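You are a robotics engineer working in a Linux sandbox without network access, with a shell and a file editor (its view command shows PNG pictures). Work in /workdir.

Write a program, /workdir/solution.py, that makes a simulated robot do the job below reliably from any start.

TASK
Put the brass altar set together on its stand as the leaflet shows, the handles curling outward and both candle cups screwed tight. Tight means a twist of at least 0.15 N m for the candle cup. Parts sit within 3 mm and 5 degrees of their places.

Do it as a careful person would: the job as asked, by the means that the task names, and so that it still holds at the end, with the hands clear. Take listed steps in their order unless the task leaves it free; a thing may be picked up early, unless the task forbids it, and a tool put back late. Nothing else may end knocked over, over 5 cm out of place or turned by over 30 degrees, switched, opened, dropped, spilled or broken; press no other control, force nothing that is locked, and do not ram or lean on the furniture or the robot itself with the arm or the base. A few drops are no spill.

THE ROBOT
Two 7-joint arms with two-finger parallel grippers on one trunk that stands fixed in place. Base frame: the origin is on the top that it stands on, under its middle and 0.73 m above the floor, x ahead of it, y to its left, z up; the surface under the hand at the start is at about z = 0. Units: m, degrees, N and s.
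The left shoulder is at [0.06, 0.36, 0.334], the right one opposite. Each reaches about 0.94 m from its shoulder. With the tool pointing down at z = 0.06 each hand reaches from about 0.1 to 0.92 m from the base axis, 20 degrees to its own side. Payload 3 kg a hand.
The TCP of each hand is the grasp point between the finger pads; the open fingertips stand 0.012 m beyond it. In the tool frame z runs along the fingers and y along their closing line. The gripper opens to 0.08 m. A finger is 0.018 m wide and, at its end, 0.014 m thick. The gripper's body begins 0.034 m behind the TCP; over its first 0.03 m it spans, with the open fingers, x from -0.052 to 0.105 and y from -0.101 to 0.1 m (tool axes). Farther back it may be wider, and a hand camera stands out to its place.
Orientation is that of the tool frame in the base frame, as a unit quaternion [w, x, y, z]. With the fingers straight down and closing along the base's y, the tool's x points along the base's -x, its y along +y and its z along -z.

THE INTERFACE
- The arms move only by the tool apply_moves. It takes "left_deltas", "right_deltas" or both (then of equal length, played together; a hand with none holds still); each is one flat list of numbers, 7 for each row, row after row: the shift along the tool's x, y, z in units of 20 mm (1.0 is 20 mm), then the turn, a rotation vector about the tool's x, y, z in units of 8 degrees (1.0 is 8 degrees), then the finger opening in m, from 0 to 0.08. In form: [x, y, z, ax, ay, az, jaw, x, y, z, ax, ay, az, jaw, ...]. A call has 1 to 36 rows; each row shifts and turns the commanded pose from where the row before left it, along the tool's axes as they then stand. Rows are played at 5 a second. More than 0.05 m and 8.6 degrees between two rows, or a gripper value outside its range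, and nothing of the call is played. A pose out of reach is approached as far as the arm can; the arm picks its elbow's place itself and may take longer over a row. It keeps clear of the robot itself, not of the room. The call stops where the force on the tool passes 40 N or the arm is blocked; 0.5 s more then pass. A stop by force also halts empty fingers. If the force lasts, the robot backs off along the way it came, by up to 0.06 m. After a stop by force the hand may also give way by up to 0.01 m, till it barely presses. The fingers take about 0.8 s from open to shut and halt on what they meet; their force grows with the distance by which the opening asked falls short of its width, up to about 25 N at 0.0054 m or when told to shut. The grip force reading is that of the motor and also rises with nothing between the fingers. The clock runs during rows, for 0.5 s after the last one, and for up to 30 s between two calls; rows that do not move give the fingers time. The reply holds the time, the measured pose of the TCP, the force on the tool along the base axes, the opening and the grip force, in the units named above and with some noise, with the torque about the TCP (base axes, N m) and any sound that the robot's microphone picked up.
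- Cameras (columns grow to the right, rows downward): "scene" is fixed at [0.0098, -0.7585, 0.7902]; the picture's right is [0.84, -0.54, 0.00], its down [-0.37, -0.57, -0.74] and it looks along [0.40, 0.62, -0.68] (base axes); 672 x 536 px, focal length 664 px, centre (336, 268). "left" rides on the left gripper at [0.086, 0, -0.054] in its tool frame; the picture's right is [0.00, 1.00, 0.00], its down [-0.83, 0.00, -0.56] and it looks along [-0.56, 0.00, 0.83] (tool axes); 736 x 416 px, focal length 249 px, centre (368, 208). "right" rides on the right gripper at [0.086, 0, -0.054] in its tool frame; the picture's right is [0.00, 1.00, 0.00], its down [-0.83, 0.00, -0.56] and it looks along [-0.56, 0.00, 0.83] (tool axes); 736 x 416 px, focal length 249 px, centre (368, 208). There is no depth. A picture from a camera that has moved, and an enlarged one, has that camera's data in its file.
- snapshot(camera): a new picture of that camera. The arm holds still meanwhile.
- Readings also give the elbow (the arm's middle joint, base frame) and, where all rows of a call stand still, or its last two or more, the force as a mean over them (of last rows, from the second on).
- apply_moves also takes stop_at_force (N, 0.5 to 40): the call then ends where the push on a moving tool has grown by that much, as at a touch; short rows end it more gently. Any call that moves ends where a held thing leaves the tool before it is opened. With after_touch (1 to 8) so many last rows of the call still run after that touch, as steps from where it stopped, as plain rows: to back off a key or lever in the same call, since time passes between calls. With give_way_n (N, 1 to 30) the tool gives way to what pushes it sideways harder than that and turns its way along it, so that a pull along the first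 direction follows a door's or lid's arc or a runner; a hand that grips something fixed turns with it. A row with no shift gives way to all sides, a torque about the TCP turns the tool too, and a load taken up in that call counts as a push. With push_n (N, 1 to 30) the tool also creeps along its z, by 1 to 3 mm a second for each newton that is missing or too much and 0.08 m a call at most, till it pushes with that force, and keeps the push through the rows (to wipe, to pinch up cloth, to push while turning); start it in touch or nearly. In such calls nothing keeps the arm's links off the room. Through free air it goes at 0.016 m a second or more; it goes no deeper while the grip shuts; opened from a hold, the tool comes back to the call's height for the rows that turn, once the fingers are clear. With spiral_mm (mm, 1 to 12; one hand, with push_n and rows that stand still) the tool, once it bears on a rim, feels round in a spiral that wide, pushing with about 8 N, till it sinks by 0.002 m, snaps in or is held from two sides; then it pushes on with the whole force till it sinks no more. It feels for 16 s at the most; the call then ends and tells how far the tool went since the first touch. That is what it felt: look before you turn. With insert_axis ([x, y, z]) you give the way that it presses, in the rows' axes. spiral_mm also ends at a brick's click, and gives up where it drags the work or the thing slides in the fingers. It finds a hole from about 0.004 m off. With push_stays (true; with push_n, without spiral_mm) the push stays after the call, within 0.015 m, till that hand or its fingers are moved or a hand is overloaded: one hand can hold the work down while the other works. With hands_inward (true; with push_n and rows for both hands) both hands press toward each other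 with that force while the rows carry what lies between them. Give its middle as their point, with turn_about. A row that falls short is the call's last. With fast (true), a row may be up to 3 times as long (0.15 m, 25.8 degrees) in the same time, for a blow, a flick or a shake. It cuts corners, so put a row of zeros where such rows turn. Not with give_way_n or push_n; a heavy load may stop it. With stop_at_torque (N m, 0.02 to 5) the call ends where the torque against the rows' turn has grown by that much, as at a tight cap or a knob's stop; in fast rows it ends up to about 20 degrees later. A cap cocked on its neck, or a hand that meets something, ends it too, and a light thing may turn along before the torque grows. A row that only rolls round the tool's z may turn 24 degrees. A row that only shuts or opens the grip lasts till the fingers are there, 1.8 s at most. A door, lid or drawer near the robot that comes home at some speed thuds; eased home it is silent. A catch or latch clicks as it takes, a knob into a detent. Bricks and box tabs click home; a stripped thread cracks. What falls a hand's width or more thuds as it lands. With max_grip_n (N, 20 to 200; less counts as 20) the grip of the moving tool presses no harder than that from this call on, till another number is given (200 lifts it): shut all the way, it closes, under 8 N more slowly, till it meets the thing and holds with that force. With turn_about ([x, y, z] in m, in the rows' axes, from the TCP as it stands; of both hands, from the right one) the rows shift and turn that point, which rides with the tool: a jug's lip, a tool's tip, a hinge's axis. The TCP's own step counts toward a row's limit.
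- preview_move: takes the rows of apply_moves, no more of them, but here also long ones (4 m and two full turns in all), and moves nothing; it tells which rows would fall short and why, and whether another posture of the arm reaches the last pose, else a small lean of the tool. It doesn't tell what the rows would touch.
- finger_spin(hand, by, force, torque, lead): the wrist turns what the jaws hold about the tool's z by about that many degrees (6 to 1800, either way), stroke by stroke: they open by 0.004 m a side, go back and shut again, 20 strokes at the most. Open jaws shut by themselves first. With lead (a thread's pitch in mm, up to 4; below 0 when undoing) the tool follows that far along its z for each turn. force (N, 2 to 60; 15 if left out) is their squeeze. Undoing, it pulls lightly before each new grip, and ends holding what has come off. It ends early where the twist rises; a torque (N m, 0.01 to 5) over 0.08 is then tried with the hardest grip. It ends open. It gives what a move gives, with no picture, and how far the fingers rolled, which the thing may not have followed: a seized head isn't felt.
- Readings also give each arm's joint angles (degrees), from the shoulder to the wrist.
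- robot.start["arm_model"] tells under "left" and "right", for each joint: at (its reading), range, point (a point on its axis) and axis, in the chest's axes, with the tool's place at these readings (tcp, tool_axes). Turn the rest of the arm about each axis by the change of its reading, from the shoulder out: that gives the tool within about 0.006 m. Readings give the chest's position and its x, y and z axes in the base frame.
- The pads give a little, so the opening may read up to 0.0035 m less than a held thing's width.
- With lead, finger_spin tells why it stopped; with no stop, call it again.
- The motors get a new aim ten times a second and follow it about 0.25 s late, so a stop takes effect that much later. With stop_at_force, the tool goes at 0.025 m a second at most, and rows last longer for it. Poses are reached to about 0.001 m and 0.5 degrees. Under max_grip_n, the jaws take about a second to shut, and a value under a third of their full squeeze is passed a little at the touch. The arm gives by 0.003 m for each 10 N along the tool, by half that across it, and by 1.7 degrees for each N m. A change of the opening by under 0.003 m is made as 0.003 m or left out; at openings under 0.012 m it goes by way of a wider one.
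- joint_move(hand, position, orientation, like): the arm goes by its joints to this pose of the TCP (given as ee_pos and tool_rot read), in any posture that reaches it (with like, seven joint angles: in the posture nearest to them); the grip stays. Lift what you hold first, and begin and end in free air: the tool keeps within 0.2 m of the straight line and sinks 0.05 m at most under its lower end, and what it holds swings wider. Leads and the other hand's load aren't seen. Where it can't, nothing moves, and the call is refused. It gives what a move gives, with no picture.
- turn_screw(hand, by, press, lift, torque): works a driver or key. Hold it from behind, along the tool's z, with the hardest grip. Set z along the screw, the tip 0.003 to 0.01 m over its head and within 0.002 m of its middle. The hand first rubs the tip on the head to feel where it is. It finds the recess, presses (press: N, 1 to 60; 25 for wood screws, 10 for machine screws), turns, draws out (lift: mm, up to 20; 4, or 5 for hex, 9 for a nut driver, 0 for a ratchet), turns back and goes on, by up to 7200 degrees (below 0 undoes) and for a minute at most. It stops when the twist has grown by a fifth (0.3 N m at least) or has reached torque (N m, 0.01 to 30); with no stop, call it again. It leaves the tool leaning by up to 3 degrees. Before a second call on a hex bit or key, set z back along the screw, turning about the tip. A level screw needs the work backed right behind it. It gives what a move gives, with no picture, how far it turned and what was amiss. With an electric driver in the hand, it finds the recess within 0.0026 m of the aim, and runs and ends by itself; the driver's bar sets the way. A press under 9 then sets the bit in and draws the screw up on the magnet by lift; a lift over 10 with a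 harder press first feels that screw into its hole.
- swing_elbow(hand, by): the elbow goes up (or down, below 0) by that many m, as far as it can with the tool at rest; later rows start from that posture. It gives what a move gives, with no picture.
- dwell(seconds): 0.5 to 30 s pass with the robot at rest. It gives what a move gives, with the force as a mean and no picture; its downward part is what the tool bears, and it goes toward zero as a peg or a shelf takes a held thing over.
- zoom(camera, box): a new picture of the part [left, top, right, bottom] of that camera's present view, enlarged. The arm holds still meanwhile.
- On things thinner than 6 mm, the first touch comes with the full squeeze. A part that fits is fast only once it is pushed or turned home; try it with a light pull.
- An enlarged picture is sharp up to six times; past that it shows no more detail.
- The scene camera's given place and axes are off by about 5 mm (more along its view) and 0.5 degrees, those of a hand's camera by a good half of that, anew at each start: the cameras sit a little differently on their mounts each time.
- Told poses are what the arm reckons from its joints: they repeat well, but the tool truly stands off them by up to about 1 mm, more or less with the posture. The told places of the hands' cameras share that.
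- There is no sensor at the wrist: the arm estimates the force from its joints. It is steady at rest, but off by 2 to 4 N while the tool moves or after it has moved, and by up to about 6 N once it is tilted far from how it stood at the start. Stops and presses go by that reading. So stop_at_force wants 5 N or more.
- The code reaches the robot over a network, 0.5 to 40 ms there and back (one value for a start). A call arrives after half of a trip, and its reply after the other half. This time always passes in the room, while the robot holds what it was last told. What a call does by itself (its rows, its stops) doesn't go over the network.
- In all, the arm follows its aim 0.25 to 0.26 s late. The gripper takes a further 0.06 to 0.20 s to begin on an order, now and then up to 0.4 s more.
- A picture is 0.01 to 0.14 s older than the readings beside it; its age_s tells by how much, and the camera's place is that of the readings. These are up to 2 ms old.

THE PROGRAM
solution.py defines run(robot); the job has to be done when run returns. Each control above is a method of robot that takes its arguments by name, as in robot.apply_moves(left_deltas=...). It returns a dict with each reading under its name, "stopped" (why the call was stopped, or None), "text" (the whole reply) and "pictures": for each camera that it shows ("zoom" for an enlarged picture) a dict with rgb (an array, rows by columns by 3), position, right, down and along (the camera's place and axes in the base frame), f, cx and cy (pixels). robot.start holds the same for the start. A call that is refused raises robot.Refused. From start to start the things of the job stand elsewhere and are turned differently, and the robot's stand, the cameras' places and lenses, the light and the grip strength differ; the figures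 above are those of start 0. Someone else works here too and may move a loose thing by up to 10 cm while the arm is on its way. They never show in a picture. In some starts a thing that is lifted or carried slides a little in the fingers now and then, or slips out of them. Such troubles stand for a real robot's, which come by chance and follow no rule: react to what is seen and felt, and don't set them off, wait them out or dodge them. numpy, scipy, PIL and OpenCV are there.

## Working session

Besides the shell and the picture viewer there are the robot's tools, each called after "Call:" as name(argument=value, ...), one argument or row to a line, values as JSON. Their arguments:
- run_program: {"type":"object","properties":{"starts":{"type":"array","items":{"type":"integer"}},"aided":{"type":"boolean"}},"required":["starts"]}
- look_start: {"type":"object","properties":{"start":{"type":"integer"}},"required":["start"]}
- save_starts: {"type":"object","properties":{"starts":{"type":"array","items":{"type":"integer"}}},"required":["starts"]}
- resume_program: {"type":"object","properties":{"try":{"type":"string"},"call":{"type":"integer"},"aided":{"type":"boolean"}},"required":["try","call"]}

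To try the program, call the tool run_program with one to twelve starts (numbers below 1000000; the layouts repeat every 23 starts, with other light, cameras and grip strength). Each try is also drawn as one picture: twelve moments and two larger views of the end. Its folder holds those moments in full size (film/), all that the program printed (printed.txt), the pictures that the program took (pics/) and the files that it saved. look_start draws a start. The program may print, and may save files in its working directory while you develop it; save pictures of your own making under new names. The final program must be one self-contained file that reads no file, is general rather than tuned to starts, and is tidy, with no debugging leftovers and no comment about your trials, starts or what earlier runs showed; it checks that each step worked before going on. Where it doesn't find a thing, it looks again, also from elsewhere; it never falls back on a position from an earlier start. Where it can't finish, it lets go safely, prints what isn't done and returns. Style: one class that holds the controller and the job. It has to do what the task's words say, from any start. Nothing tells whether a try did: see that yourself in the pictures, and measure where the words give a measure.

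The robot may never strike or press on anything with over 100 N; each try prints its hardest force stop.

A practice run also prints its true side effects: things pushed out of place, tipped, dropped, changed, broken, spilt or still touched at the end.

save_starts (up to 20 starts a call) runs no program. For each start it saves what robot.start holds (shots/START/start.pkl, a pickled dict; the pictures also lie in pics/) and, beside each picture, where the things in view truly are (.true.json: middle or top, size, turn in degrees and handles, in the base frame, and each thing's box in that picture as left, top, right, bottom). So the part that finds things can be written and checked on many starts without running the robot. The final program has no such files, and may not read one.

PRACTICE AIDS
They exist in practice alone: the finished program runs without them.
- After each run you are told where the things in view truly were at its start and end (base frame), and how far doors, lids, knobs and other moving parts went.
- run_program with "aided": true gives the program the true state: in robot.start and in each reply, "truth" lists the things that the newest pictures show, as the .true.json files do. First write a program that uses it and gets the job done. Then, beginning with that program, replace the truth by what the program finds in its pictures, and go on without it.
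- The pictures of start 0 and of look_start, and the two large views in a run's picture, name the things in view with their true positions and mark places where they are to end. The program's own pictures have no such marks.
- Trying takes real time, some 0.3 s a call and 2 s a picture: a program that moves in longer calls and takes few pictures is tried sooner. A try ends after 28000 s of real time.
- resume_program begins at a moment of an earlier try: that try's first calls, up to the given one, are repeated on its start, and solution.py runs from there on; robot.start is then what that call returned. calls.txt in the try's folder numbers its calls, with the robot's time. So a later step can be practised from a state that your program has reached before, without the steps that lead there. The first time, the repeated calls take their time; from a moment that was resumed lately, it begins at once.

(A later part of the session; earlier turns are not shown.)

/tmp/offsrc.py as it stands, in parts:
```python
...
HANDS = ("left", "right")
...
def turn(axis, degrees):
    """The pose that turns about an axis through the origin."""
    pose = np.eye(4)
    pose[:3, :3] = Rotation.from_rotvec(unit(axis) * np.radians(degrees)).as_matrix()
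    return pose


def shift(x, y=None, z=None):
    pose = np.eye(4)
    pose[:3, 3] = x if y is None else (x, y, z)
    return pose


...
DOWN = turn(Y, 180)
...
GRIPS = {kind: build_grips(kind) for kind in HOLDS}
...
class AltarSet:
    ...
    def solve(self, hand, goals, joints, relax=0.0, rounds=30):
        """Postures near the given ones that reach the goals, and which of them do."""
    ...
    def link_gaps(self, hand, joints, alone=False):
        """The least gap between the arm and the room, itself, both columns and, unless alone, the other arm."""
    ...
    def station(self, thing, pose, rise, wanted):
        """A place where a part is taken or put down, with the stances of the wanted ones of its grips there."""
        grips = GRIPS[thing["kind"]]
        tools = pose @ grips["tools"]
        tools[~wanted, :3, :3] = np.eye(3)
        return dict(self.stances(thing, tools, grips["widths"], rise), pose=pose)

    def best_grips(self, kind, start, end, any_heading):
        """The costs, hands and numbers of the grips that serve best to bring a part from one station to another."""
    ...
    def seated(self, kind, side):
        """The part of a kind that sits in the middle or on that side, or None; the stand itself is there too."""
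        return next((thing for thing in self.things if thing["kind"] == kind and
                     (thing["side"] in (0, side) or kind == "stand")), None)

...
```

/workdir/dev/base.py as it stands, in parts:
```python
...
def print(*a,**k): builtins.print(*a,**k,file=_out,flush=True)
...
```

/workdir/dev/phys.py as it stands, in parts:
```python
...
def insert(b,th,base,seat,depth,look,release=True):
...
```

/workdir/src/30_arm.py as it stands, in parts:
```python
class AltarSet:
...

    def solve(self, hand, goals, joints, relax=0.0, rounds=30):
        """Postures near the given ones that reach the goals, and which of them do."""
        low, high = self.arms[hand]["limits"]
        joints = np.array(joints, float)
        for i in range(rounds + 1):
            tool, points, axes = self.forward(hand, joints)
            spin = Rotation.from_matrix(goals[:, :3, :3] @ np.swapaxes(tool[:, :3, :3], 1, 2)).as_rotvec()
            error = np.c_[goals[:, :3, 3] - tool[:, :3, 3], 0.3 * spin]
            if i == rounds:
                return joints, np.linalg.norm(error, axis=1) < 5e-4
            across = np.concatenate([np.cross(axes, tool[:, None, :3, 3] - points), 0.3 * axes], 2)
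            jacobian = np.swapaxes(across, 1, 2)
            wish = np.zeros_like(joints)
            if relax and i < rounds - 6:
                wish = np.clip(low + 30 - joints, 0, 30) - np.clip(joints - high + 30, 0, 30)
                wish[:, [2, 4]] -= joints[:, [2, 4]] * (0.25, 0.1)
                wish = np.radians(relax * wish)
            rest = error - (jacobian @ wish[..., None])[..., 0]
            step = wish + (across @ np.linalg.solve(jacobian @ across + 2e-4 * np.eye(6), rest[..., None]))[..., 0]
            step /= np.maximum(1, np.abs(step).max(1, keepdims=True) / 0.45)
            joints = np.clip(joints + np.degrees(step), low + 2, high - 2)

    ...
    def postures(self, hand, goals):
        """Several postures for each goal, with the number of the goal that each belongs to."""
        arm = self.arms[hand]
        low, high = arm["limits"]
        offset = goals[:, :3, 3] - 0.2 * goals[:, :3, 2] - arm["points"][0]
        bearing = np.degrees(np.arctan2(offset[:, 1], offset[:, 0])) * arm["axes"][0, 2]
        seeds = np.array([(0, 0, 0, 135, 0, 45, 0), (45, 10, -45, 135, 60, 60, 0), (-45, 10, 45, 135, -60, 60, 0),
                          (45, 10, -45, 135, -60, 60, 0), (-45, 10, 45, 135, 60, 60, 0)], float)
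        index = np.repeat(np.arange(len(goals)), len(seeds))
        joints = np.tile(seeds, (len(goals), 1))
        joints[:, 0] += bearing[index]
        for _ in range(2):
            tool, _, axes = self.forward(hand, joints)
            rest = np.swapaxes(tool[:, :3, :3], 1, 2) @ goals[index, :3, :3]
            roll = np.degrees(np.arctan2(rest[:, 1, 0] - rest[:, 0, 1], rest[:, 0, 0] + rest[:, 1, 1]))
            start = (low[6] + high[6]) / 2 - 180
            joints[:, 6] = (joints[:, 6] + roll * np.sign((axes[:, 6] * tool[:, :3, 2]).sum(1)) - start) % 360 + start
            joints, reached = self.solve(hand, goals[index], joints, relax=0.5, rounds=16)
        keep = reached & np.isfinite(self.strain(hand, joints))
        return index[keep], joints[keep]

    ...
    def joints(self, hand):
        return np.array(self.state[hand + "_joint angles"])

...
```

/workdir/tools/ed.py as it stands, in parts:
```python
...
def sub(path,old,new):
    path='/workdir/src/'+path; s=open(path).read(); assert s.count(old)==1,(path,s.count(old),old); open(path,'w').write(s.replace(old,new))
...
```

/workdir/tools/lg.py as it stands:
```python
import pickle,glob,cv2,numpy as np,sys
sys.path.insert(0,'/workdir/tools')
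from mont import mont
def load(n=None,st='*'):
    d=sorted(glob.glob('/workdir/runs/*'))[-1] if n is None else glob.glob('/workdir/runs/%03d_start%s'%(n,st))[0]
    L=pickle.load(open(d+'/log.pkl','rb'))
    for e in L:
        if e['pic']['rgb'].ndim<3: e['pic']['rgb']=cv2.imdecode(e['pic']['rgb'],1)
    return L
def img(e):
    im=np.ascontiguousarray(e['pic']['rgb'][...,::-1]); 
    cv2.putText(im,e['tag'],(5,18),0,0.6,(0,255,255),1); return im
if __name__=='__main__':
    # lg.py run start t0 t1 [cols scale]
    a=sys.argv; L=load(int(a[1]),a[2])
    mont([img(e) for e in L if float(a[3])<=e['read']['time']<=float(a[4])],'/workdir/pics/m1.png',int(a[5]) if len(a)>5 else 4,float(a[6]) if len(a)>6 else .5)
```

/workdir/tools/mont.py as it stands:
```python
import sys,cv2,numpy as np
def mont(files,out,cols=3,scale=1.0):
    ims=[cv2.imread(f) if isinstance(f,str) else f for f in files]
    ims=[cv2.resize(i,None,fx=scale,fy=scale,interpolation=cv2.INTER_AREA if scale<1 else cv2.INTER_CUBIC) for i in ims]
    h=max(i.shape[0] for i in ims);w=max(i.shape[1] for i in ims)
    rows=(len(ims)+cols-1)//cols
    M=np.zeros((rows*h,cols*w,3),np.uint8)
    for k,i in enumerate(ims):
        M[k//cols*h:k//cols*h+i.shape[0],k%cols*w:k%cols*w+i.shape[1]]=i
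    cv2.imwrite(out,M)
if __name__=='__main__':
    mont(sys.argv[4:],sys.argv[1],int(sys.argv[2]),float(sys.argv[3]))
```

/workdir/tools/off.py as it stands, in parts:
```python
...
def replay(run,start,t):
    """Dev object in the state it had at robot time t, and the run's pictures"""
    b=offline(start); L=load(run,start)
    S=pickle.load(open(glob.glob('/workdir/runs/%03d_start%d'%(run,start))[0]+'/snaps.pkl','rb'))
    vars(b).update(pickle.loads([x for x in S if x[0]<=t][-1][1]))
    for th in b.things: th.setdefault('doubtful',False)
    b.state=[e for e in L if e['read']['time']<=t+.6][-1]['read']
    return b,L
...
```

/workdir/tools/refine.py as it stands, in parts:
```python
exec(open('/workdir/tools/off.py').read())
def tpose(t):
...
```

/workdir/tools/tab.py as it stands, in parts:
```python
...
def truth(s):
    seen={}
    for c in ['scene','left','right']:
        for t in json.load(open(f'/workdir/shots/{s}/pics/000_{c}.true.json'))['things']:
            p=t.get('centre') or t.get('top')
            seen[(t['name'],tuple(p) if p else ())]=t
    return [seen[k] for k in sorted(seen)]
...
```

```bash
cd /workdir && ls runs/024_start21 && grep -n -i "force\|stopped\|spiral\|LOST\|wrong\|refused\|gone\|askew" runs/024_start21/out.txt | cut -c1-230 | head -40; grep -n -i "40" runs/024_start21/printed.txt | head
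```

```text
calls.txt
film
film.png
log.pkl
out.txt
pics
printed.txt
snaps.pkl
solution.py
26:[187 386] set down [ 0.288  0.783 -0.071] left [0.495 0.469 0.104] F [-0.9, 1.8, -0.7] w 0.0513 q [-21  55   1  82  11 123   9] stopped in row 2 (left hand): the force on the tool changed by as much as was asked; the c
37:[229 447] pressed [ 0.4 -0.2  0.2] miss [-0.3  0.3 -0. ] left [0.336 0.145 0.123] F [-0.8, 1.5, -0.7] w 0.0529 q [ 35   0   2 152   3  47   4] stopped in row 5 (left hand): the force on the tool changed by as much as was asked;
51:[270 508] pressed [0.3 0.3 0.5] miss [-0.1 -0.1  0.3] right [0.336 0.19  0.143] F [-1.7, 1.2, 2.7] w 0.006 q [ 60  26   3 112  -2  42 -24] stopped in row 6 (right hand): the force on the tool changed by as much as was asked; th
54:[284 527] askew? 0.99 [ 0.045 -1.33   0.276] lean 0.4 fill 0.89
67:[318 581] pressed [0.1 0.2 0.8] miss [ 0.1 -0.3  0.4] right [0.335 0.1   0.144] F [-0.8, 1.9, 1.3] w 0.006 q [ 56  15   3 129  -2  37 -29] stopped in row 6 (right hand): the force on the tool changed by as much as was asked; th
70:[330 595] askew? 0.84 [-0.133 -0.442  0.413] lean 0.5 fill 0.93
83:[366 640] pressed [-0.   0.4 -0.1] miss [-0.   0.2  0. ] right [0.336 0.146 0.167] F [-2.8, 1.0, 3.1] w 0.0184 q [59 34  2 92 -1 84  2] stopped in row 5 (right hand): the force on the tool changed by as much as was asked; the 
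86:[380 654] askew? 0.84 [0.472 0.176 0.445] lean 0.2 fill 0.87
99:[427 701] pressed [-0.3 -0.3 -0. ] miss [-0.4  0.  -0.3] left [0.338 0.268 0.092] F [-1.6, 1.5, 3.1] w 0.0324 q [  8  11   1 147  18  65  10] stopped in row 26 (left hand): the force on the tool changed by as much as was asked;
102:[449 717] askew? 0.89 [-0.828 -0.44   0.418] lean 0.3 fill 0.89
110:[490 751] lifted left [ 0.483 -0.215  0.12 ] F [0.3, 0.3, -2.3] w 0.0 q [54 43  0 86  0 51 84] stopped in row 5 (left hand): the held thing left the tool; the commanded pose is now the 
111:[490 751] LOST stem
124:[589 847] pressed [ 0.3 -0.5  0.4] miss [0.1 0.2 0.2] left [0.335 0.022 0.13 ] F [-0.1, 1.3, 0.1] w 0.0205 q [ 50   4   1 150   1  26  80] stopped in row 27 (left hand): the force on the tool passed its limit at 40 N (the read
139:[632 896] pressed [ 0.4  0.3 -0.3] miss [-0.  -0.2  0.5] left [0.338 0.269 0.146] F [0.3, 1.2, 2.6] w 0.0554 q [  4   0   0 151  25  70  17] stopped in row 10 (left hand): the force on the tool changed by as much as was asked;
153:[692 963] pressed [0.1 0.1 0.3] miss [ 0.2 -0.2  0.2] right [0.336 0.023 0.147] F [-1.0, 0.4, 3.9] w 0.0538 q [ 51   6   3 143   0  31  25] stopped in row 10 (right hand): the force on the tool changed by as much as was asked;
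169:[760 1058] set down [ 0.09  0.15 -1.  ] left [0.454 0.53  0.036] F [0.0, 1.8, 0.8] w 0.0269 q [ -36   25    6  134   30   45 -142] stopped in row 2 (left hand): the force on the tool changed by as much as was asked; the c
181:[800 1108] pressed [ 0.3 -0.3  1.5] miss [ 0.2 -0.3  0.4] left [0.337 0.268 0.179] F [-2.1, 1.3, 4.7] w 0.0271 q [  -4   15    2  136   27   99 -166] stopped in row 5 (left hand): the force on the tool changed by as much as wa
187:[896 1264] spun 1100.0  stops so far: 1, the hardest at 40 N fingers rolled: 1100.0 strokes: 8 stopped: the twist at the wrist rose to the torque asked for right [0.335 0.267 0.177] F [0.2, 1.7, 2.6] w 0.0421 q [ 42  37  29  9
202:[944 1314] pressed [-0.6 -0.4  0.8] miss [-0.1  0.5 -0.6] right [0.338 0.023 0.178] F [-5.1, -2.0, 3.7] w 0.0269 q [  40   18    6  118   22   78 -153] stopped in row 5 (right hand): the force on the tool changed by as much as
205:[960 1327] askew? 0.85 [-0.389 -0.887  1.015] lean 1.5 fill 0.95
210:[1047 1471] spun 1056.0  stops so far: 1, the hardest at 40 N fingers rolled: 1056.0 strokes: 8 stopped: the twist at the wrist rose to the torque asked for right [0.333 0.023 0.176] F [-2.1, 1.2, 3.5] w 0.0403 q [ 34   2  20 
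223:[1102 1517] pressed [0.2 0.2 0.9] miss [ 0.3 -0.2  0.1] right [0.336 0.267 0.221] F [-3.0, 1.5, 4.6] w 0.0154 q [  56   37   10   80    5   73 -132] stopped in row 8 (right hand): the force on the tool changed by as much as wa
238:[1142 1556] pressed [-0.2  0.4  0.7] miss [-0.2 -0.1 -0.2] right [0.335 0.023 0.221] F [-1.8, 0.4, 3.9] w 0.0154 q [ 51  -4   3 141   1  43  39] stopped in row 8 (right hand): the force on the tool changed by as much as was as
```

```bash
cd /workdir && for s in 15 11 0; do echo == $s; grep -n -i "travel\|spiral\|LOST\|wrong\|refused\|gone\|askew\|=====" runs/024_start$s/out.txt | cut -c1-200 | head -40; done
```

```text
== 15
15:[104 284] ======= censer 0
29:[178 373] ======= handle 1
43:[238 457] askew? 0.97 [-0.124  1.294  0.103] lean 0.6 fill 0.90
45:[238 457] ======= handle -1
59:[283 525] askew? 0.85 [-0.398 -1.038  0.31 ] lean 1.0 fill 0.91
61:[283 525] ======= lid 0
75:[345 611] askew? 0.77 [0.151 0.422 0.063] lean 0.2 fill 0.84
77:[345 611] ======= stem 1
86:[389 657] travel stopped: stopped (left hand): the held thing left the tool; the commanded pose is now the measured one
87:[389 657] LOST stem
119:[602 858] ======= stem -1
126:[640 895] LOST stem
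141:[733 1006] ======= pan 1
156:[775 1064] ======= pan -1
170:[824 1122] ======= cup 1
190:[976 1327] ======= cup -1
210:[1125 1516] ======= candle 1
225:[1170 1558] askew? 0.95 [-1.8   -0.867  1.708] lean 1.9 fill 0.93
227:[1170 1558] ======= candle -1
234:[1201 1583] LOST candle
250:[1275 1650] askew? 0.97 [-0.25  -0.201  1.883] lean 0.2 fill 0.92
== 11
19:[205 423] ======= censer 0
33:[278 514] ======= handle 1
47:[328 590] askew? 0.94 [-0.357 -0.684  0.153] lean 0.2 fill 0.86
49:[328 590] ======= handle -1
62:[367 655] spiral [1.042 1.969 0.039]  stopped in row 3 (right hand): it sank and bears again, or is held from two sides; the commanded pose is now the measured one right [0.335 0.052 0.143] F [0.4,
65:[379 666] askew? 0.82 [1.068 0.144 0.462] lean 0.6 fill 0.92
67:[379 666] ======= lid 0
81:[436 717] askew? 0.82 [0.526 0.209 0.732] lean 0.3 fill 0.79
83:[436 717] ======= stem 1
97:[485 770] ======= stem -1
111:[535 826] ======= pan 1
125:[595 893] ======= pan -1
139:[644 958] ======= cup 1
159:[800 1201] ======= cup -1
201:[1104 1524] ======= candle 1
216:[1149 1565] ======= candle -1
231:[1198 1611] askew? 0.96 [-0.366  0.264  1.167] lean 0.2 fill 0.91
== 0
18:[168 375] ======= censer 0
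43:[263 512] ======= handle 1
57:[305 578] askew? 0.92 [-0.664  0.654  0.337] lean 1.7 fill 0.88
59:[305 578] ======= handle -1
73:[350 637] askew? 0.86 [ 0.902 -0.001  0.583] lean 0.5 fill 0.86
75:[350 637] ======= lid 0
89:[413 694] askew? 0.73 [ 1.211 -0.158  0.755] lean 0.3 fill 0.82
91:[413 694] ======= stem 1
117:[511 799] ======= stem -1
131:[563 862] ======= pan 1
146:[605 915] ======= pan -1
160:[659 979] ======= cup 1
174:[723 1086] spiral [-3.38  -0.13  -3.077]  stopped in row 3 (left hand): it sank and bears again, or is held from two sides; the commanded pose is now the measured one left [0.338 0.116 0.177] F [0
183:[835 1266] ======= cup -1
```

```bash
cd /workdir && sed -n 103,128p runs/024_start21/out.txt | cut -c1-330; echo; sed -n 78,118p runs/024_start15/out.txt | cut -c1-220
```

```text
[449 717] seat stem 1 [-0.671 -0.312  0.374] lean 0.2
[449 717] ======= stem -1
[472 735] inspect stem [ 0.482 -0.215  0.045] 3 stem 0.72 0.90 [ 0.482 -0.215  0.012] lean 0.1 stem0 1705/0.72 stem0 1707/0.72 cup3 1300/0.43
[472 738] plan stem False 1 0.4 0.4
[480 742] approach stem left 0 open 0.041999999999999996 cost 0.0
[481 743] measure stem 0.74 217 [ 0.123 -0.089 -0.02 ] 0.0
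[487 748] at grip None [-0.294 -0.222 -0.114]
[490 751] lifted left [ 0.483 -0.215  0.12 ] F [0.3, 0.3, -2.3] w 0.0 q [54 43  0 86  0 51 84] stopped in row 5 (left hand): the held thing left the tool; the commanded pose is now the 
[490 751] LOST stem
[517 776] spot [ 0.484 -0.222  0.031] stem 0.75 0.88 2 stem5 1783/0.75 stem95 1057/0.37 stem88 1107/0.30
[540 795] inspect stem [ 0.482 -0.216  0.046] 3 stem 0.69 0.90 [ 0.482 -0.216  0.012] lean 0.2 stem0 1701/0.69 stem0 1702/0.68 cup2 1304/0.41
[557 809] inspect stem [ 0.483 -0.216  0.045] 3 stem 0.71 0.90 [ 0.483 -0.216  0.012] lean 0.1 stem0 1725/0.71 stem0 1725/0.71 cup3 1300/0.42
[557 811] plan stem False 1 0.4 0.4
[566 816] approach stem left 0 open 0.041999999999999996 cost 0.0
[568 818] measure stem 0.72 218 [ 0.157 -0.186 -0.091] 0.0
[573 822] at grip None [-0.056 -0.409 -0.404]
[576 826] lifted left [ 0.483 -0.216  0.138] F [-0.5, 1.2, -2.8] w 0.0205 q [54 42  0 86  0 52 84] 
[576 827] in hand stem 0.80 215 foot [-0.56  -0.071 -0.235] [-0.089 -0.042  0.   ] w 0.0205
[576 827] carry 0.6
[580 833] in hand stem 0.79 160 foot [-0.109  0.05   0.165] [-0.07  -0.013 -0.002] w 0.0205
[580 833] measure stand 0.95 210 [ 0.12   0.022 -0.105] 0.0
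[589 847] pressed [ 0.3 -0.5  0.4] miss [0.1 0.2 0.2] left [0.335 0.022 0.13 ] F [-0.1, 1.3, 0.1] w 0.0205 q [ 50   4   1 150   1  26  80] stopped in row 27 (left hand): the force on the tool passed its limit at 40 N (the reading
[592 850] measure stem 0.85 112 [ 0.431 -0.648  0.044] 0.0
[592 850] seat stem -1 [ 0.443 -0.644  0.044] lean 0.0
[592 850] ======= pan 1
[608 864] inspect pan [0.249 0.438 0.02 ] 3 pan 0.93 0.97 [0.25  0.439 0.012] lean 0.2 pan0 3481/0.93 pan0 3481/0.93 pan0 3481/0.93

[364 631] inspect stem [0.254 0.399 0.045] 3 stem 0.62 0.85 [0.254 0.399 0.014] lean 1.8 stem2 1271/0.62 stem2 1269/0.62 cup176 857/0.43
[364 633] plan stem False 1 1.9 1.9
[377 643] approach stem left 1060 open 0.051000000000000004 cost 0.4
[379 645] measure stem 0.56 225 [ 0.729  0.804 -0.841] 0.4
[385 650] at grip None [0.252 0.096 0.133]
[387 654] lifted left [0.259 0.399 0.092] F [2.7, -1.1, -2.5] w 0.02 q [ -2  14  -1 152  -9  74  -3] stopped in row 6 (left hand): the held thing left the tool; the commanded pose is now the 
[387 655] in hand stem 0.00 112 foot [-0. -0. -0.] [ 0. -0. -0.] w 0.02
[387 655] carry 0.3
[389 657] travel stopped: stopped (left hand): the held thing left the tool; the commanded pose is now the measured one
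[389 657] LOST stem
[421 682] spot [0.345 0.268 0.025] stem 0.48 0.83 5 stem87 3062/0.48 stem87 3054/0.48 stem88 3062/0.47
[421 683] spot [0.255 0.305 0.025] stem 0.25 0.58 2 stem108 38/0.25 stem89 41/0.18 stem70 19/0.32
[436 694] inspect stem [0.268 0.332 0.029] 3 pan 0.88 0.91 [0.262 0.325 0.012] lean 0.7 pan1 507/0.88 pan1 507/0.88 pan1 506/0.87
[450 705] inspect pan [ 0.446 -0.349  0.021] 3 pan 0.94 0.96 [ 0.447 -0.349  0.012] lean 0.8 pan1 3351/0.94 pan1 3351/0.94 pan1 3351/0.94
[465 715] inspect pan [0.265 0.332 0.02 ] 3 cup 0.00 0.00 [0.27  0.342 0.026] lean 90.0 cup90 0/0.00 cup90 0/0.00 pan4 0/0.00
[477 725] inspect pan [0.262 0.325 0.021] 3 pan 0.93 0.96 [0.262 0.325 0.012] lean 0.4 pan0 3420/0.93 pan0 3420/0.92 pan0 3420/0.92
[494 737] inspect stem [0.347 0.264 0.028] 3 stem 0.92 0.94 [0.319 0.283 0.027] lean 89.7 stem90 2018/0.92 stem90 2018/0.92 stem90 2018/0.92
[494 740] plan stem False 1 inf inf
[494 742] plan stem False 4 inf inf
[494 747] plan stem False 28 inf 8.4
[519 763] approach stem right 1090 open 0.051000000000000004 cost 1.2
[520 765] measure stem 0.97 271 [-0.843 -0.054  0.186] 0.1
[526 770] at grip None [ 0.097 -0.118  0.293]
[529 775] lifted right [0.34  0.27  0.091] F [-1.9, 0.0, -2.8] w 0.0303 q [ 51  44  17  93 -17  46 -73] 
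[529 775] in hand stem 0.80 204 foot [-0.716  0.343  1.846] [-0.015 -1.747  0.049] w 0.0303
[529 776] carry 0.5
[533 783] in hand stem 0.88 202 foot [ 0.108  0.037 -0.101] [ 0.    -0.007  0.001] w 0.0303
[537 788] set down [ 0.043  0.093 -1.464] right [0.481 0.344 0.034] F [-1.4, -2.0, -0.5] w 0.0303 q [  58   77    1   40    1   56 -122] stopped in row 2 (right hand): the force on the tool changed by as much as was aske
[563 809] inspect stem [0.488 0.344 0.027] 3 stem 0.90 0.94 [0.456 0.346 0.027] lean 89.9 stem90 1941/0.90 stem90 1939/0.90 stem90 1940/0.90
[563 812] plan stem False 1 2.0 2.0
[573 818] approach stem left 1060 open 0.051000000000000004 cost 0.3
[574 819] measure stem 0.64 225 [-0.02   0.133 -0.163] 0.1
[580 823] at grip None [-0.089  0.251 -0.439]
[583 828] lifted left [0.484 0.346 0.09 ] F [0.8, -1.3, -1.4] w 0.0306 q [  -1   20    2  130    0   60 -178] 
[583 829] in hand stem 0.99 150 foot [0.193 0.203 0.876] [0.048 1.259 0.097] w 0.0306
[583 829] carry 0.5
[591 839] in hand stem 0.96 112 foot [ 0.063  0.006 -0.114] [ 0.003 -0.     0.005] w 0.0306
[591 839] measure stand 0.00 0 [0. 0. 0.] 0.0
[599 854] pressed [-0.1  0.3  0.2] miss [ 0.1 -0.3 -0. ] left [0.339 0.168 0.092] F [3.4, -1.2, -1.3] w 0.0306 q [ 19  24   2 132  24  80  13] stopped in row 26 (left hand): the force on the tool changed by as much as wa
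[602 858] measure stem 0.77 109 [ 0.403  0.502 -0.068] 0.1
[602 858] seat stem 1 [ 0.444  0.527 -0.068] lean 0.1
```

```bash
cd /workdir && sed -n 160,190p runs/024_start0/out.txt | cut -c1-260; echo; sed -n 159,200p runs/024_start11/out.txt | cut -c1-220
```

```text
[659 979] ======= cup 1
[674 994] inspect cup [0.399 0.236 0.025] 3 cup 0.90 0.88 [0.411 0.222 0.026] lean 90.2 cup90 1025/0.90 cup90 1024/0.89 cup90 1025/0.89
[674 997] plan cup False 1 3.1 3.1
[685 1004] approach cup left 75 open 0.0465 cost 1.7
[686 1005] measure cup 0.65 164 [-0.504  0.233 -0.218] 0.3
[691 1010] at grip None [ 0.121 -0.215 -0.028]
[694 1018] lifted left [0.391 0.242 0.089] F [0.2, 0.8, -2.4] w 0.0269 q [  42    4  -11  161   88    5 -101] 
[694 1019] in hand cup 1.00 65 foot [-1.775 -0.02   8.9  ] [ 0.051 10.659  0.107] w 0.0269
[694 1019] carry 0.6
[708 1044] in hand cup 0.76 50 foot [ 0.126 -0.13   0.119] [ 0.002  0.    -0.001] w 0.0269
[708 1044] measure stand 0.00 0 [0. 0. 0.] 0.0
[708 1044] measure pan 1.00 69 [ 0.134  1.464 -0.012] 0.0
[712 1051] pressed [-0.4  0.2  5.4] miss [-0.3  0.1 -0.6] left [0.341 0.116 0.186] F [1.4, 2.6, -3.9] w 0.0269 q [ 28  22   4 118  14 102  13] stopped in row 4 (left hand): the force on the tool changed by as much as was asked; the c
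[714 1054] pressed [-0.2  0.1  5.5] miss [-0.3  0.1 -0.6] left [0.341 0.116 0.186] F [0.3, 2.4, -2.7] w 0.0266 q [ 28  22   4 118  14 102  13] stopped in row 3 (left hand): the force on the tool changed by as much as was asked; the c
[723 1086] spiral [-3.38  -0.13  -3.077]  stopped in row 3 (left hand): it sank and bears again, or is held from two sides; the commanded pose is now the measured one left [0.338 0.116 0.177] F [0.3, 0.9, -1.4] w 0.0266 q [ 28  23   4 119  15 101  12] stopped 
[725 1090] measure cup 0.85 65 [-1.215 -0.513  0.376] 0.1
[725 1090] seat cup 1 [-1.24  -0.521  0.376] lean 0.1
[736 1098] approach cup right 0 open 0.0465 cost 0.0
[738 1100] measure cup 0.83 72 [1.172 1.164 0.356] 0.0
[743 1105] at grip None [ 0.231  0.325 -0.214]
[805 1222] spun 1020.0  fingers rolled: 1020.0 strokes: 7 right [0.334 0.118 0.175] F [-0.7, 0.6, 0.7] w 0.0416 q [ 52  13   8 127  -3  40 108] 
[828 1260] spun 64.0  fingers rolled: 64.0 strokes: 3 stopped: the twist at the wrist rose to the torque asked for right [0.335 0.117 0.174] F [-0.7, 1.2, 1.0] w 0.0416 q [ 38  14  22 127  -8  39  11] the twist at the wrist rose to the torque asked for
[835 1266] measure cup 0.82 185 [-0.286  0.096 -0.666] 0.4
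[835 1266] ======= cup -1
[848 1277] inspect cup [ 0.503 -0.286  0.025] 3 cup 0.89 0.89 [ 0.492 -0.271  0.025] lean 90.4 cup90 1075/0.89 cup91 1075/0.89 cup91 1075/0.89
[861 1288] inspect cup [ 0.503 -0.285  0.025] 3 cup 0.88 0.91 [ 0.492 -0.271  0.025] lean 88.7 cup89 1151/0.88 cup89 1151/0.88 cup89 1151/0.88
TRUTH [('censer', [0.335, -0.004, 0.081], 0), ('handle', [0.335, 0.048, 0.13], 0), ('handle', [0.335, -0.056, 0.13], 0), ('lid', [0.335, -0.004, 0.152], 0), ('stem', [0.334, 0.118, 0.097], 0), ('pan', [0.334, 0.117, 0.139], 0), ('candle', [0.45, 0.155, 0.05], 

[800 1201] ======= cup -1
[812 1211] inspect cup [ 0.464 -0.132  0.025] 3 cup 0.95 0.93 [ 0.447 -0.142  0.025] lean 89.4 cup89 1164/0.95 cup89 1163/0.95 cup89 1164/0.95
[812 1214] plan cup False 1 inf inf
[812 1216] plan cup False 4 inf inf
[812 1226] plan cup False 28 inf 6.5
[836 1239] approach cup right 105 open 0.0465 cost 0.6
[837 1240] measure cup 0.89 167 [-0.387  0.39  -0.131] 0.1
[843 1244] at grip None [ 0.022 -0.023 -0.076]
[846 1248] lifted right [ 0.465 -0.125  0.088] F [-1.4, -1.2, -1.8] w 0.0265 q [   7   16   17  151  -21   -1 -178] 
[846 1249] in hand cup 0.89 105 foot [-0.348 -0.909 -0.623] [-0.015 -0.015  0.065] w 0.0265
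[846 1249] carry 0.8
[847 1252] in hand cup 0.88 104 foot [ 0.076 -0.135 -0.061] [ 0.    -0.005 -0.   ] w 0.0265
[851 1257] set down [-0.127  0.435 -0.713] right [ 0.501 -0.265  0.029] F [-0.9, -1.5, 0.2] w 0.0265 q [  21   26   -3  151   18  -11 -180] stopped in row 2 (right hand): the force on the tool changed by as much as was a
[867 1269] inspect cup [ 0.493 -0.265  0.026] 3 cup 0.92 0.92 [ 0.476 -0.265  0.025] lean 89.5 cup89 1140/0.92 cup89 1140/0.92 cup90 1140/0.91
[867 1272] plan cup False 1 1.5 1.5
[874 1276] approach cup right -50 open 0.0465 cost 0.7
[876 1278] measure cup 0.00 164 [0. 0. 0.] 0.0
[885 1286] inspect cup [ 0.494 -0.265  0.025] 3 cup 0.00 0.00 [ 0.476 -0.265  0.025] lean 89.5 cup89 -1345/0.00 cup91 -1399/0.02
[912 1309] spot [ 0.445 -0.202  0.023] cup 0.52 0.79 5 cup90 1536/0.52 cup90 1575/0.48 cup89 1509/0.46
[912 1310] spot [ 0.694 -0.471  0.01 ] cup 0.25 0.77 1 cup91 28/0.25 cup92 28/0.24 cup89 28/0.20
[926 1321] inspect cup [ 0.686 -0.491  0.013] 3 cup 0.06 0.92 [ 0.734 -0.5    0.007] lean 80.8 cup81 372/0.06 cup90 361/0.07 cup91 357/0.07
[939 1333] inspect cup [ 0.722 -0.487  0.01 ] 6 cup 0.09 0.90 [ 0.743 -0.491  0.009] lean 86.7 cup87 692/0.09 cup87 680/0.09 cup87 656/0.10
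[953 1345] inspect cup [ 0.728 -0.481  0.01 ] 6 cup 0.14 0.88 [ 0.743 -0.492  0.008] lean 87.9 cup88 624/0.14 cup87 626/0.12 cup85 630/0.12
[964 1354] inspect cup [ 0.447 -0.203  0.026] 3 cup 0.85 0.93 [ 0.461 -0.19   0.024] lean 90.8 cup91 1207/0.85 cup91 1208/0.85 cup91 1206/0.84
[964 1357] plan cup False 1 2.4 2.4
[980 1366] approach cup left -60 open 0.0465 cost 1.2
[982 1367] measure cup 1.00 159 [-0.428 -0.333  0.483] 0.3
[987 1371] at grip None [ 0.033  0.986 -0.526]
[990 1375] lifted left [ 0.438 -0.207  0.088] F [0.1, 1.5, 0.0] w 0.0265 q [ 58  45   6  90 -42  58 -56] 
[990 1375] in hand cup 0.94 108 foot [-0.304  0.23  -0.847] [-0.01   0.003  0.015] w 0.0265
[990 1376] carry 0.4
[996 1383] in hand cup 0.88 90 foot [-0.189 -0.039  0.231] [-0.01  -0.616  0.017] w 0.0265
[996 1383] measure stand 0.52 21 [-0.512 -0.292 -0.009] 0.1
[996 1383] measure pan 0.74 74 [-0.098  0.    -0.078] 0.0
[1000 1389] pressed [-1.1  0.3  2.3] miss [ 0.3  0.3 -0.2] left [ 0.337 -0.029  0.178] F [1.5, 0.7, 0.5] w 0.0265 q [  53   38    3   90   -4  111 -182] stopped in row 5 (left hand): the force on the tool changed by as m
[1002 1393] measure cup 1.00 129 [-1.041 -0.333  1.077] 0.1
[1002 1393] seat cup -1 [-1.059 -0.32   1.077] lean 0.1
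[1011 1398] approach cup left 0 open 0.0465 cost 0.0
[1012 1399] measure cup 1.00 51 [0.855 0.012 0.242] 0.0
[1018 1403] at grip None [-0.143 -0.189  0.316]
[1092 1516] spun 1092.0  fingers rolled: 1092.0 strokes: 8 stopped: the twist at the wrist rose to the torque asked for left [ 0.335 -0.027  0.175] F [0.6, 0.0, 0.6] w 0.0434 q [  29    3   25  142   -1   36 -112] the tw
[1104 1524] measure cup 0.77 179 [-0.233 -0.404 -0.869] 0.4
```

```bash
cd /workdir && cat tools/tab.py | head -30; python3 - <<'E'
import sys; sys.path.insert(0,'tools')
from tab import truth
for s in range(23):
    T=truth(s); st=[t for t in T if t['name'].endswith('stand') and 'centre' in t]
    c=[t for t in T if t['name'].endswith('censer') and 'centre' in t]
    print(s, st[0]['centre'][:2] if st else None, st[0]['yaw'] if st else None, [(round(c[0]['centre'][0]-st[0]['centre'][0],3),round(c[0]['centre'][1]-st[0]['centre'][1],3)),c[0]['tilt'],c[0]['yaw']] if c and st else None)
E
```

```text
import json,sys,os
def truth(s):
    seen={}
    for c in ['scene','left','right']:
        for t in json.load(open(f'/workdir/shots/{s}/pics/000_{c}.true.json'))['things']:
            p=t.get('centre') or t.get('top')
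            seen[(t['name'],tuple(p) if p else ())]=t
    return [seen[k] for k in sorted(seen)]
if __name__=='__main__':
  for s in sorted(map(int,os.listdir('/workdir/shots'))):
    print('---',s)
    o=[]
    for t in truth(s):
        if 'size' not in t: print(t); continue
        if t['name'] in('red candle','censer handle','felt board'): continue
        o.append('%s %s y%d t%d'%(t['name'].split()[-1],' '.join('%.3f'%v for v in t['centre']),t['yaw'],t['tilt']))
    print(' | '.join(o))
0 [0.335, -0.005] -90.0 [(0.296, 0.334), 109, 97.0]
1 [0.335, 0.095] -90.0 [(0.283, 0.265), 109, -113.0]
2 [0.335, -0.005] -90.0 [(0.135, 0.4), 0, -90.0]
3 [0.285, 0.145] -90.0 [(0.089, 0.377), 0, -158.0]
4 [0.335, -0.005] -90.0 [(0.14, 0.356), 0, 122.0]
5 [0.335, 0.045] -90.0 [(0.337, 0.291), 109, 70.0]
6 [0.335, -0.005] -90.0 [(0.138, 0.275), 0, -90.0]
7 None None None
8 [0.285, 0.145] -90.0 [(0.084, 0.541), 109, 140.0]
9 [0.335, -0.005] -90.0 [(0.138, 0.275), 0, -90.0]
10 [0.335, -0.005] -90.0 [(0.143, 0.32), 0, 92.0]
11 [0.335, 0.095] -90.0 [(0.058, 0.247), 0, -153.0]
12 [0.335, 0.145] -90.0 [(0.283, 0.242), 109, -112.0]
13 [0.335, -0.005] -90.0 [(0.038, 0.374), 0, 143.0]
14 [0.335, 0.095] -90.0 [(0.106, 0.306), 0, 89.0]
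15 [0.335, 0.045] -90.0 [(0.15, 0.34), 0, 70.0]
16 [0.335, 0.095] -90.0 [(0.144, 0.347), 0, 64.0]
17 [0.335, 0.145] -90.0 [(0.113, 0.278), 0, 3.0]
18 [0.335, -0.005] -90.0 [(0.15, 0.361), 0, -8.0]
19 [0.285, 0.095] -90.0 [(0.33, 0.302), 109, 75.0]
20 [0.335, 0.095] -90.0 [(0.099, 0.298), 0, 14.0]
21 [0.335, 0.145] -90.0 [(0.293, 0.373), 109, 111.0]
22 [0.335, -0.005] -90.0 [(0.118, 0.26), 0, 148.0]
```

```bash
cd /workdir && tail -22 runs/024_start3/out.txt | cut -c1-250; grep -n "refused" runs/0*/out.txt | cut -c1-300 | head
```

```text
[733 1040] at grip None [-0.023  0.49   0.171]
[736 1045] lifted left [0.337 0.406 0.094] F [0.0, -0.6, -2.4] w 0.0267 q [ 12  -6 -24 168   8  31 -69] 
[736 1046] in hand cup 0.78 92 foot [ 0.374 -0.032  0.088] [-0.    -0.01   0.005] w 0.0267
[736 1046] carry 0.5
[742 1057] in hand cup 1.00 51 foot [ 0.068  0.014 -0.005] [-0.001 -0.002  0.   ] w 0.0267
[742 1057] measure stand 0.96 47 [ 0.003 -0.088  0.028] 0.0
[746 1064] pressed [ 0.2 -0.1  1.5] miss [0.6 0.1 0.6] left [0.291 0.273 0.176] F [1.8, -2.2, 0.4] w 0.0267 q [-11  19   0 144  35 104  10] stopped in row 5 (left hand): the force on the tool changed by as much as was asked; the c
[749 1068] measure cup 0.81 94 [-0.372 -0.469  0.584] 0.0
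[749 1068] seat cup 1 [-0.371 -0.472  0.584] lean 0.0
[749 1069] measure cup 0.81 94 [-0.303 -0.41   0.517] 0.0
[749 1069] seat cup 1 [-0.305 -0.412  0.517] lean 0.0
[749 1070] measure cup 0.81 94 [-0.261 -0.432  0.515] 0.0
[749 1070] seat cup 1 [-0.261 -0.437  0.515] lean 0.0
[749 1071] measure cup 0.81 94 [-0.332 -0.394  0.527] 0.0
[749 1071] seat cup 1 [-0.334 -0.397  0.527] lean 0.0
[749 1072] measure cup 0.81 94 [-0.308 -0.408  0.522] 0.0
[749 1072] seat cup 1 [-0.309 -0.412  0.522] lean 0.0
[749 1073] measure cup 0.80 94 [-0.307 -0.406  0.52 ] 0.0
[749 1073] seat cup 1 [-0.309 -0.409  0.52 ] lean 0.0
[749 1074] measure cup 0.81 94 [-0.306 -0.395  0.516] 0.0
[749 1074] seat cup 1 [-0.308 -0.399  0.516] lean 0.0
TRUTH [('censer', [0.285, 0.145, 0.081], 0), ('handle', [0.286, 0.197, 0.13], 0), ('handle', [0.283, 0.092, 0.13], 0), ('lid', [0.285, 0.145, 0.152], 0), ('stem', [0.286, 0.267, 0.097], 0), ('pan', [0.285, 0.267, 0.139], 0), ('candle', [0.4, 0.305, 0
runs/010_start2/out.txt:6:[237 196] travel refused: it found no way there; nothing moved
runs/011_start2/out.txt:57:[178 174] travel refused: it found no way there; nothing moved
runs/011_start2/out.txt:69:[204 201] travel refused: it found no way there; nothing moved
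runs/011_start2/out.txt:87:[261 250] travel refused: it found no way there; nothing moved
runs/013_start2/out.txt:66:[226 19] refused [  59.   57.   18.   56.  -17.   69. -180.] -> [  64.   60.   16.   54.  -14.   68. -186.] [0.297 0.39  0.148] it found no way there; nothing moved
runs/013_start2/out.txt:68:[226 19] refused [  59.   57.   18.   56.  -17.   69. -180.] -> [  64.   60.   16.   54.  -14.   68. -186.] [0.297 0.39  0.148] it found no way there; nothing moved
runs/014_start2/out.txt:12:[229 3] refused [-50. -40.  -1. 100.  -1.  89.   1.] -> [-90. -40.   0. 100.   0.  89.   0.] [0.0599 0.6935 0.7606] it found no way there; nothing moved
runs/014_start2/out.txt:18:[229 4] refused [-50. -40.  -1. 100.  -1.  89.   1.] -> [-90. -40.   0. 131.   0.  89.   0.] [0.0599 0.6935 0.498 ] it found no way there; nothing moved
runs/014_start2/out.txt:24:[229 5] refused [-50. -40.  -1. 100.  -1.  89.   1.] -> [-120.  -20.    0.  110.    0.   89.    0.] [-0.1626  0.7454  0.5363] it found no way there; nothing moved
runs/018_start2/out.txt:3:[442 16] travel refused: it found no way there; nothing moved
```

```bash
cd /workdir && cat > /tmp/a.py <<'E'
exec(open('/workdir/tools/off.py').read())
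b,L=replay(24,3,749)
print(b.arms['left']['limits'])
cup=b.seated('cup',1); print(cup['pose'][:3,3])
rng=np.random.default_rng(0)
for hand in HANDS:
    low,high=b.arms[hand]['limits']
    N=3000
    J=rng.uniform(low,high,(N,7)); hd=rng.uniform(0,360,N)
    G=np.array([shift(cup['pose'][:3,3]+(0,0,.03))@turn(Z,h)@DOWN for h in hd])
    J,ok=b.solve(hand,G,J,rounds=60)
    J=J[ok]; hd=hd[ok]; print(hand,ok.sum())
    if not len(J): continue
    g=b.link_gaps(hand,J,alone=True); room=np.minimum(J-low,high-J)[:,:6].min(1)
    sc=np.minimum(g*500,room)
    for i in np.argsort(-sc)[:14]: print(J[i].round(0),'hd %.0f gap %.3f room %.0f'%(hd[i],g[i],room[i]))
E
python3 /tmp/a.py
```

```text
[[-164.  -99. -164.    6. -164.  -33. -209.]
 [ 164.   99.  164.  174.  164.  179.  119.]]
[0.285 0.267 0.149]
left 0
right 1113
[ 16.  63.  74.  95. -63.  73. -70.] hd 173 gap 0.040 room 36
[ 16.  62.  73.  95. -62.  73. -40.] hd 143 gap 0.040 room 37
[ 21.  52.  63.  96. -51.  65. -44.] hd 142 gap 0.040 room 47
[ 24.  47.  57.  97. -44.  62. -42.] hd 137 gap 0.040 room 52
[ 21.  51.  62.  96. -50.  65. -61.] hd 159 gap 0.040 room 48
[ 14.  72.  82.  94. -72.  81. -61.] hd 166 gap 0.040 room 27
[ 23.  49.  59.  97. -47.  63. -82.] hd 178 gap 0.040 room 50
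[ 21.  52.  63.  96. -50.  65. -79.] hd 177 gap 0.040 room 47
[ 19.  55.  67.  96. -55.  68. -39.] hd 139 gap 0.040 room 44
[ 23.  48.  58.  97. -45.  62. -62.] hd 158 gap 0.040 room 51
[ 22.  49.  60.  97. -47.  63. -74.] hd 171 gap 0.040 room 50
[ 19.  56.  67.  96. -55.  68. -62.] hd 162 gap 0.040 room 43
[ 20.  53.  64.  96. -52.  66. -79.] hd 178 gap 0.040 room 46
[ 21.  50.  62.  96. -49.  64. -53.] hd 151 gap 0.040 room 49
```

```bash
cd /workdir && cat tools/ed.py; python3 - <<'E'
exec(open('tools/ed.py').read())
sub('30_arm.py','''    def solve(self, hand, goals, joints, relax=0.0, rounds=30):
        """Postures near the given ones that reach the goals, and which of them do."""''','''    def solve(self, hand, goals, joints, relax=0.0, rounds=30, swing=0.0):
        """Postures near the given ones that reach the goals, and which of them do.

        Relaxing draws the joints away from their limits and the elbow toward a swing.
        """''')
sub('30_arm.py','''                wish[:, [2, 4]] -= joints[:, [2, 4]] * (0.25, 0.1)
''','''                wish[:, 2] -= 0.25 * (joints[:, 2] - swing)
                wish[:, 4] -= 0.1 * (joints[:, 4] + swing)
''')
sub('30_arm.py','''(-45, 10, 45, 135, 60, 60, 0)], float)
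''','''(-45, 10, 45, 135, 60, 60, 0),
                          (50, 45, -60, 110, 50, 60, 0), (-50, 45, 60, 110, -50, 60, 0)], float)
        swing = np.tile((0, 0, 0, 0, 0, -60, 60), len(goals))
''')
sub('30_arm.py','relax=0.5, rounds=16)','relax=0.5, rounds=16, swing=swing)')
E
cat > /tmp/a.py <<'E'
exec(open('/workdir/tools/off.py').read())
b,L=replay(24,3,749)
cup=b.seated('cup',1)
st=b.station(cup,cup['pose'],0.05,GRIPS['cup']['styles']==0)
for c,h,i in b.best_grips('cup',st,st,False): print(c,h,i,st[h][1][i].round())
E
python3 /tmp/a.py; for s in 5 8 1; do grep -n "inspect censer" runs/024_start$s/out.txt | tail -1 | cut -c1-150; done
```

```text
import re
def sub(path,old,new):
    path='/workdir/src/'+path; s=open(path).read(); assert s.count(old)==1,(path,s.count(old),old); open(path,'w').write(s.replace(old,new))
def method(path,name,new):
    path='/workdir/src/'+path; s=open(path).read()
    m=re.search(r'(    @staticmethod\n)?    def %s\(.*?(?=\n    (?:@staticmethod|def |# ---)|\Z)'%name,s,re.S); assert m,name
    open(path,'w').write(s[:m.start()]+(new.strip('\n')+'\n' if new else '')+s[m.end()+(0 if new else 1):])
1.735780876710218 right 348 [ 21.  51.  62.  96. -50.  65. -82.]
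1.7383386523345619 right 345 [ 21.  51.  62.  96. -50.  65. -37.]
1.7666671801332077 right 362 [ 21.  51.  62.  96. -50.  65. -75.]
inf left 0 [0. 0. 0. 0. 0. 0. 0.]
inf left 1 [0. 0. 0. 0. 0. 0. 0.]
inf left 2 [0. 0. 0. 0. 0. 0. 0.]
18:[196 396] inspect censer [0.673 0.335 0.041] 3 censer 0.74 0.94 [0.63  0.359 0.058] lean 109.0 censer109 5078/0.74 censer109 5078/0.74 censer109 50
19:[206 421] inspect censer [0.37  0.687 0.041] 3 censer 0.80 0.95 [0.344 0.646 0.058] lean 109.0 censer109 4475/0.80 censer109 4476/0.80 censer109 44
146:[2687 2635] inspect censer [0.619 0.359 0.041] 3 censer 0.75 0.93 [0.574 0.378 0.059] lean 109.2 censer109 6346/0.75 censer109 6342/0.75 censer109
```

```bash
cd /workdir && cat > /tmp/a.py <<'E'
exec(open('/workdir/tools/off.py').read())
ims=[]
for s,t in ((5,196),(8,206),(1,2687)):
    b,L=replay(24,s,t)
    E=[e for e in L if e['read']['time']<=t+1][-3:]
    for e in E: ims.append(cv2.resize(np.ascontiguousarray(e['pic']['rgb'][...,::-1]),(490,277)))
cv2.imwrite('/workdir/pics/m1.png',np.vstack([np.hstack(ims[i:i+3]) for i in (0,3,6)]))
E
python3 /tmp/a.py
```

```text
(no output)
```

View /workdir/pics/m1.png

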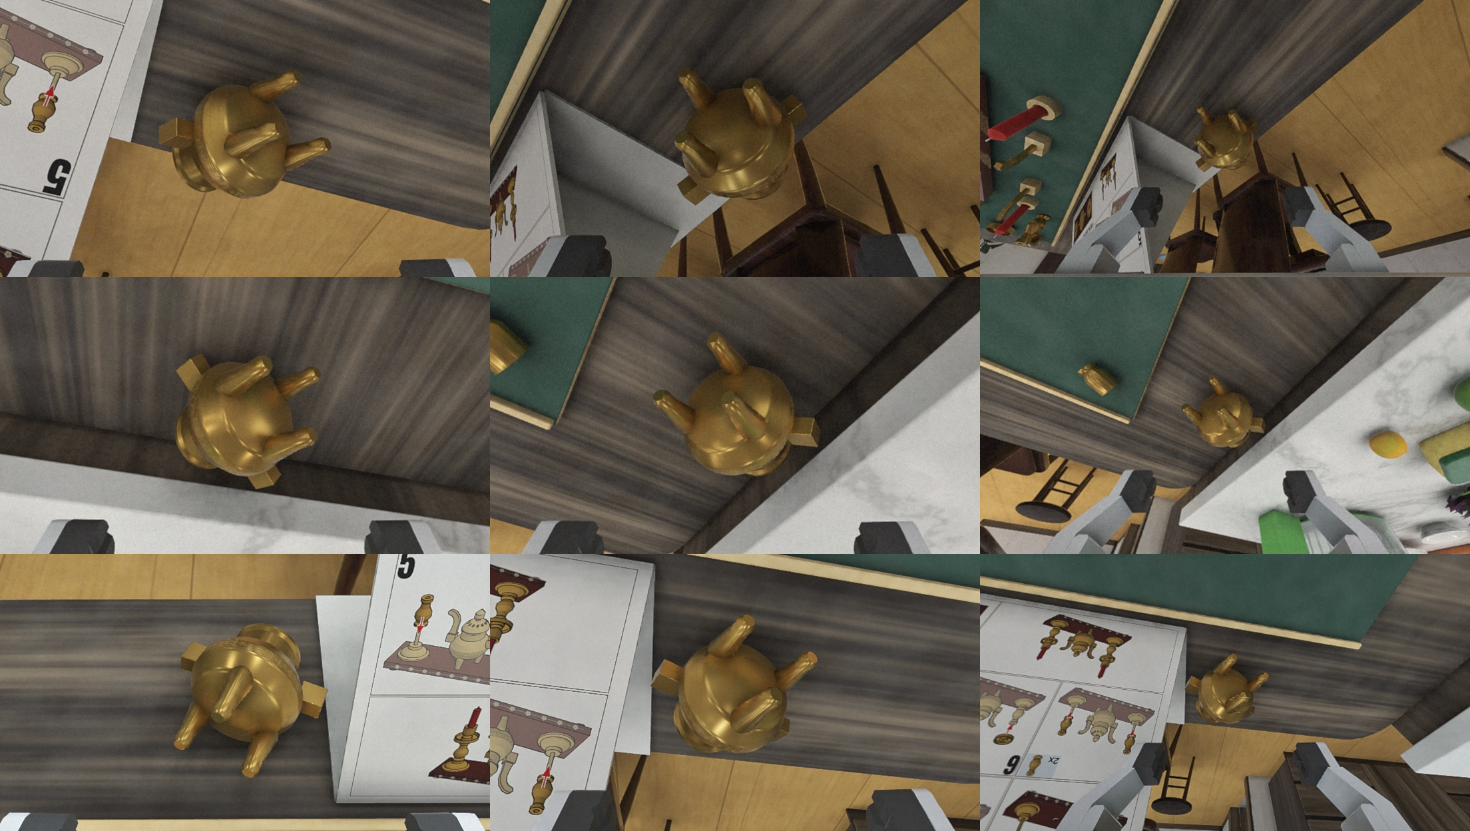

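```bash
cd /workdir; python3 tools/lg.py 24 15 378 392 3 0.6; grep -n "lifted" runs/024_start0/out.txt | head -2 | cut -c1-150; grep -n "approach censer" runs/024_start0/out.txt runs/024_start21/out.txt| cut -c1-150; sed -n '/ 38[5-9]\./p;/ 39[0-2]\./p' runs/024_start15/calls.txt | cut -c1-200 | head
```

```text
25:[206 425] lifted left [0.669 0.329 0.089] F [0.9, 1.1, -10.3] w 0.0511 q [-9 56 13 69  0 95  1] 
35:[250 489] lifted left [0.492 0.355 0.164] F [1.1, 1.7, -7.9] w 0.0528 q [ -1  -2   2 150   0  32  -6] 
runs/024_start0/out.txt:22:[197 410] approach censer left -70 open 0.06899999999999999 cost 1.0
runs/024_start0/out.txt:32:[241 476] approach censer left 0 open 0.06899999999999999 cost 0.0
runs/024_start21/out.txt:19:[166 350] approach censer left 80 open 0.06899999999999999 cost 0.0
runs/024_start21/out.txt:29:[210 415] approach censer left 20 open 0.06899999999999999 cost 0.0
284 385.7 s apply_moves
285 387.3 s apply_moves
286 387.3 s zoom
287 389.1 s joint_move
288 391.1 s joint_move
289 392.6 s joint_move
290 392.7 s snapshot
```

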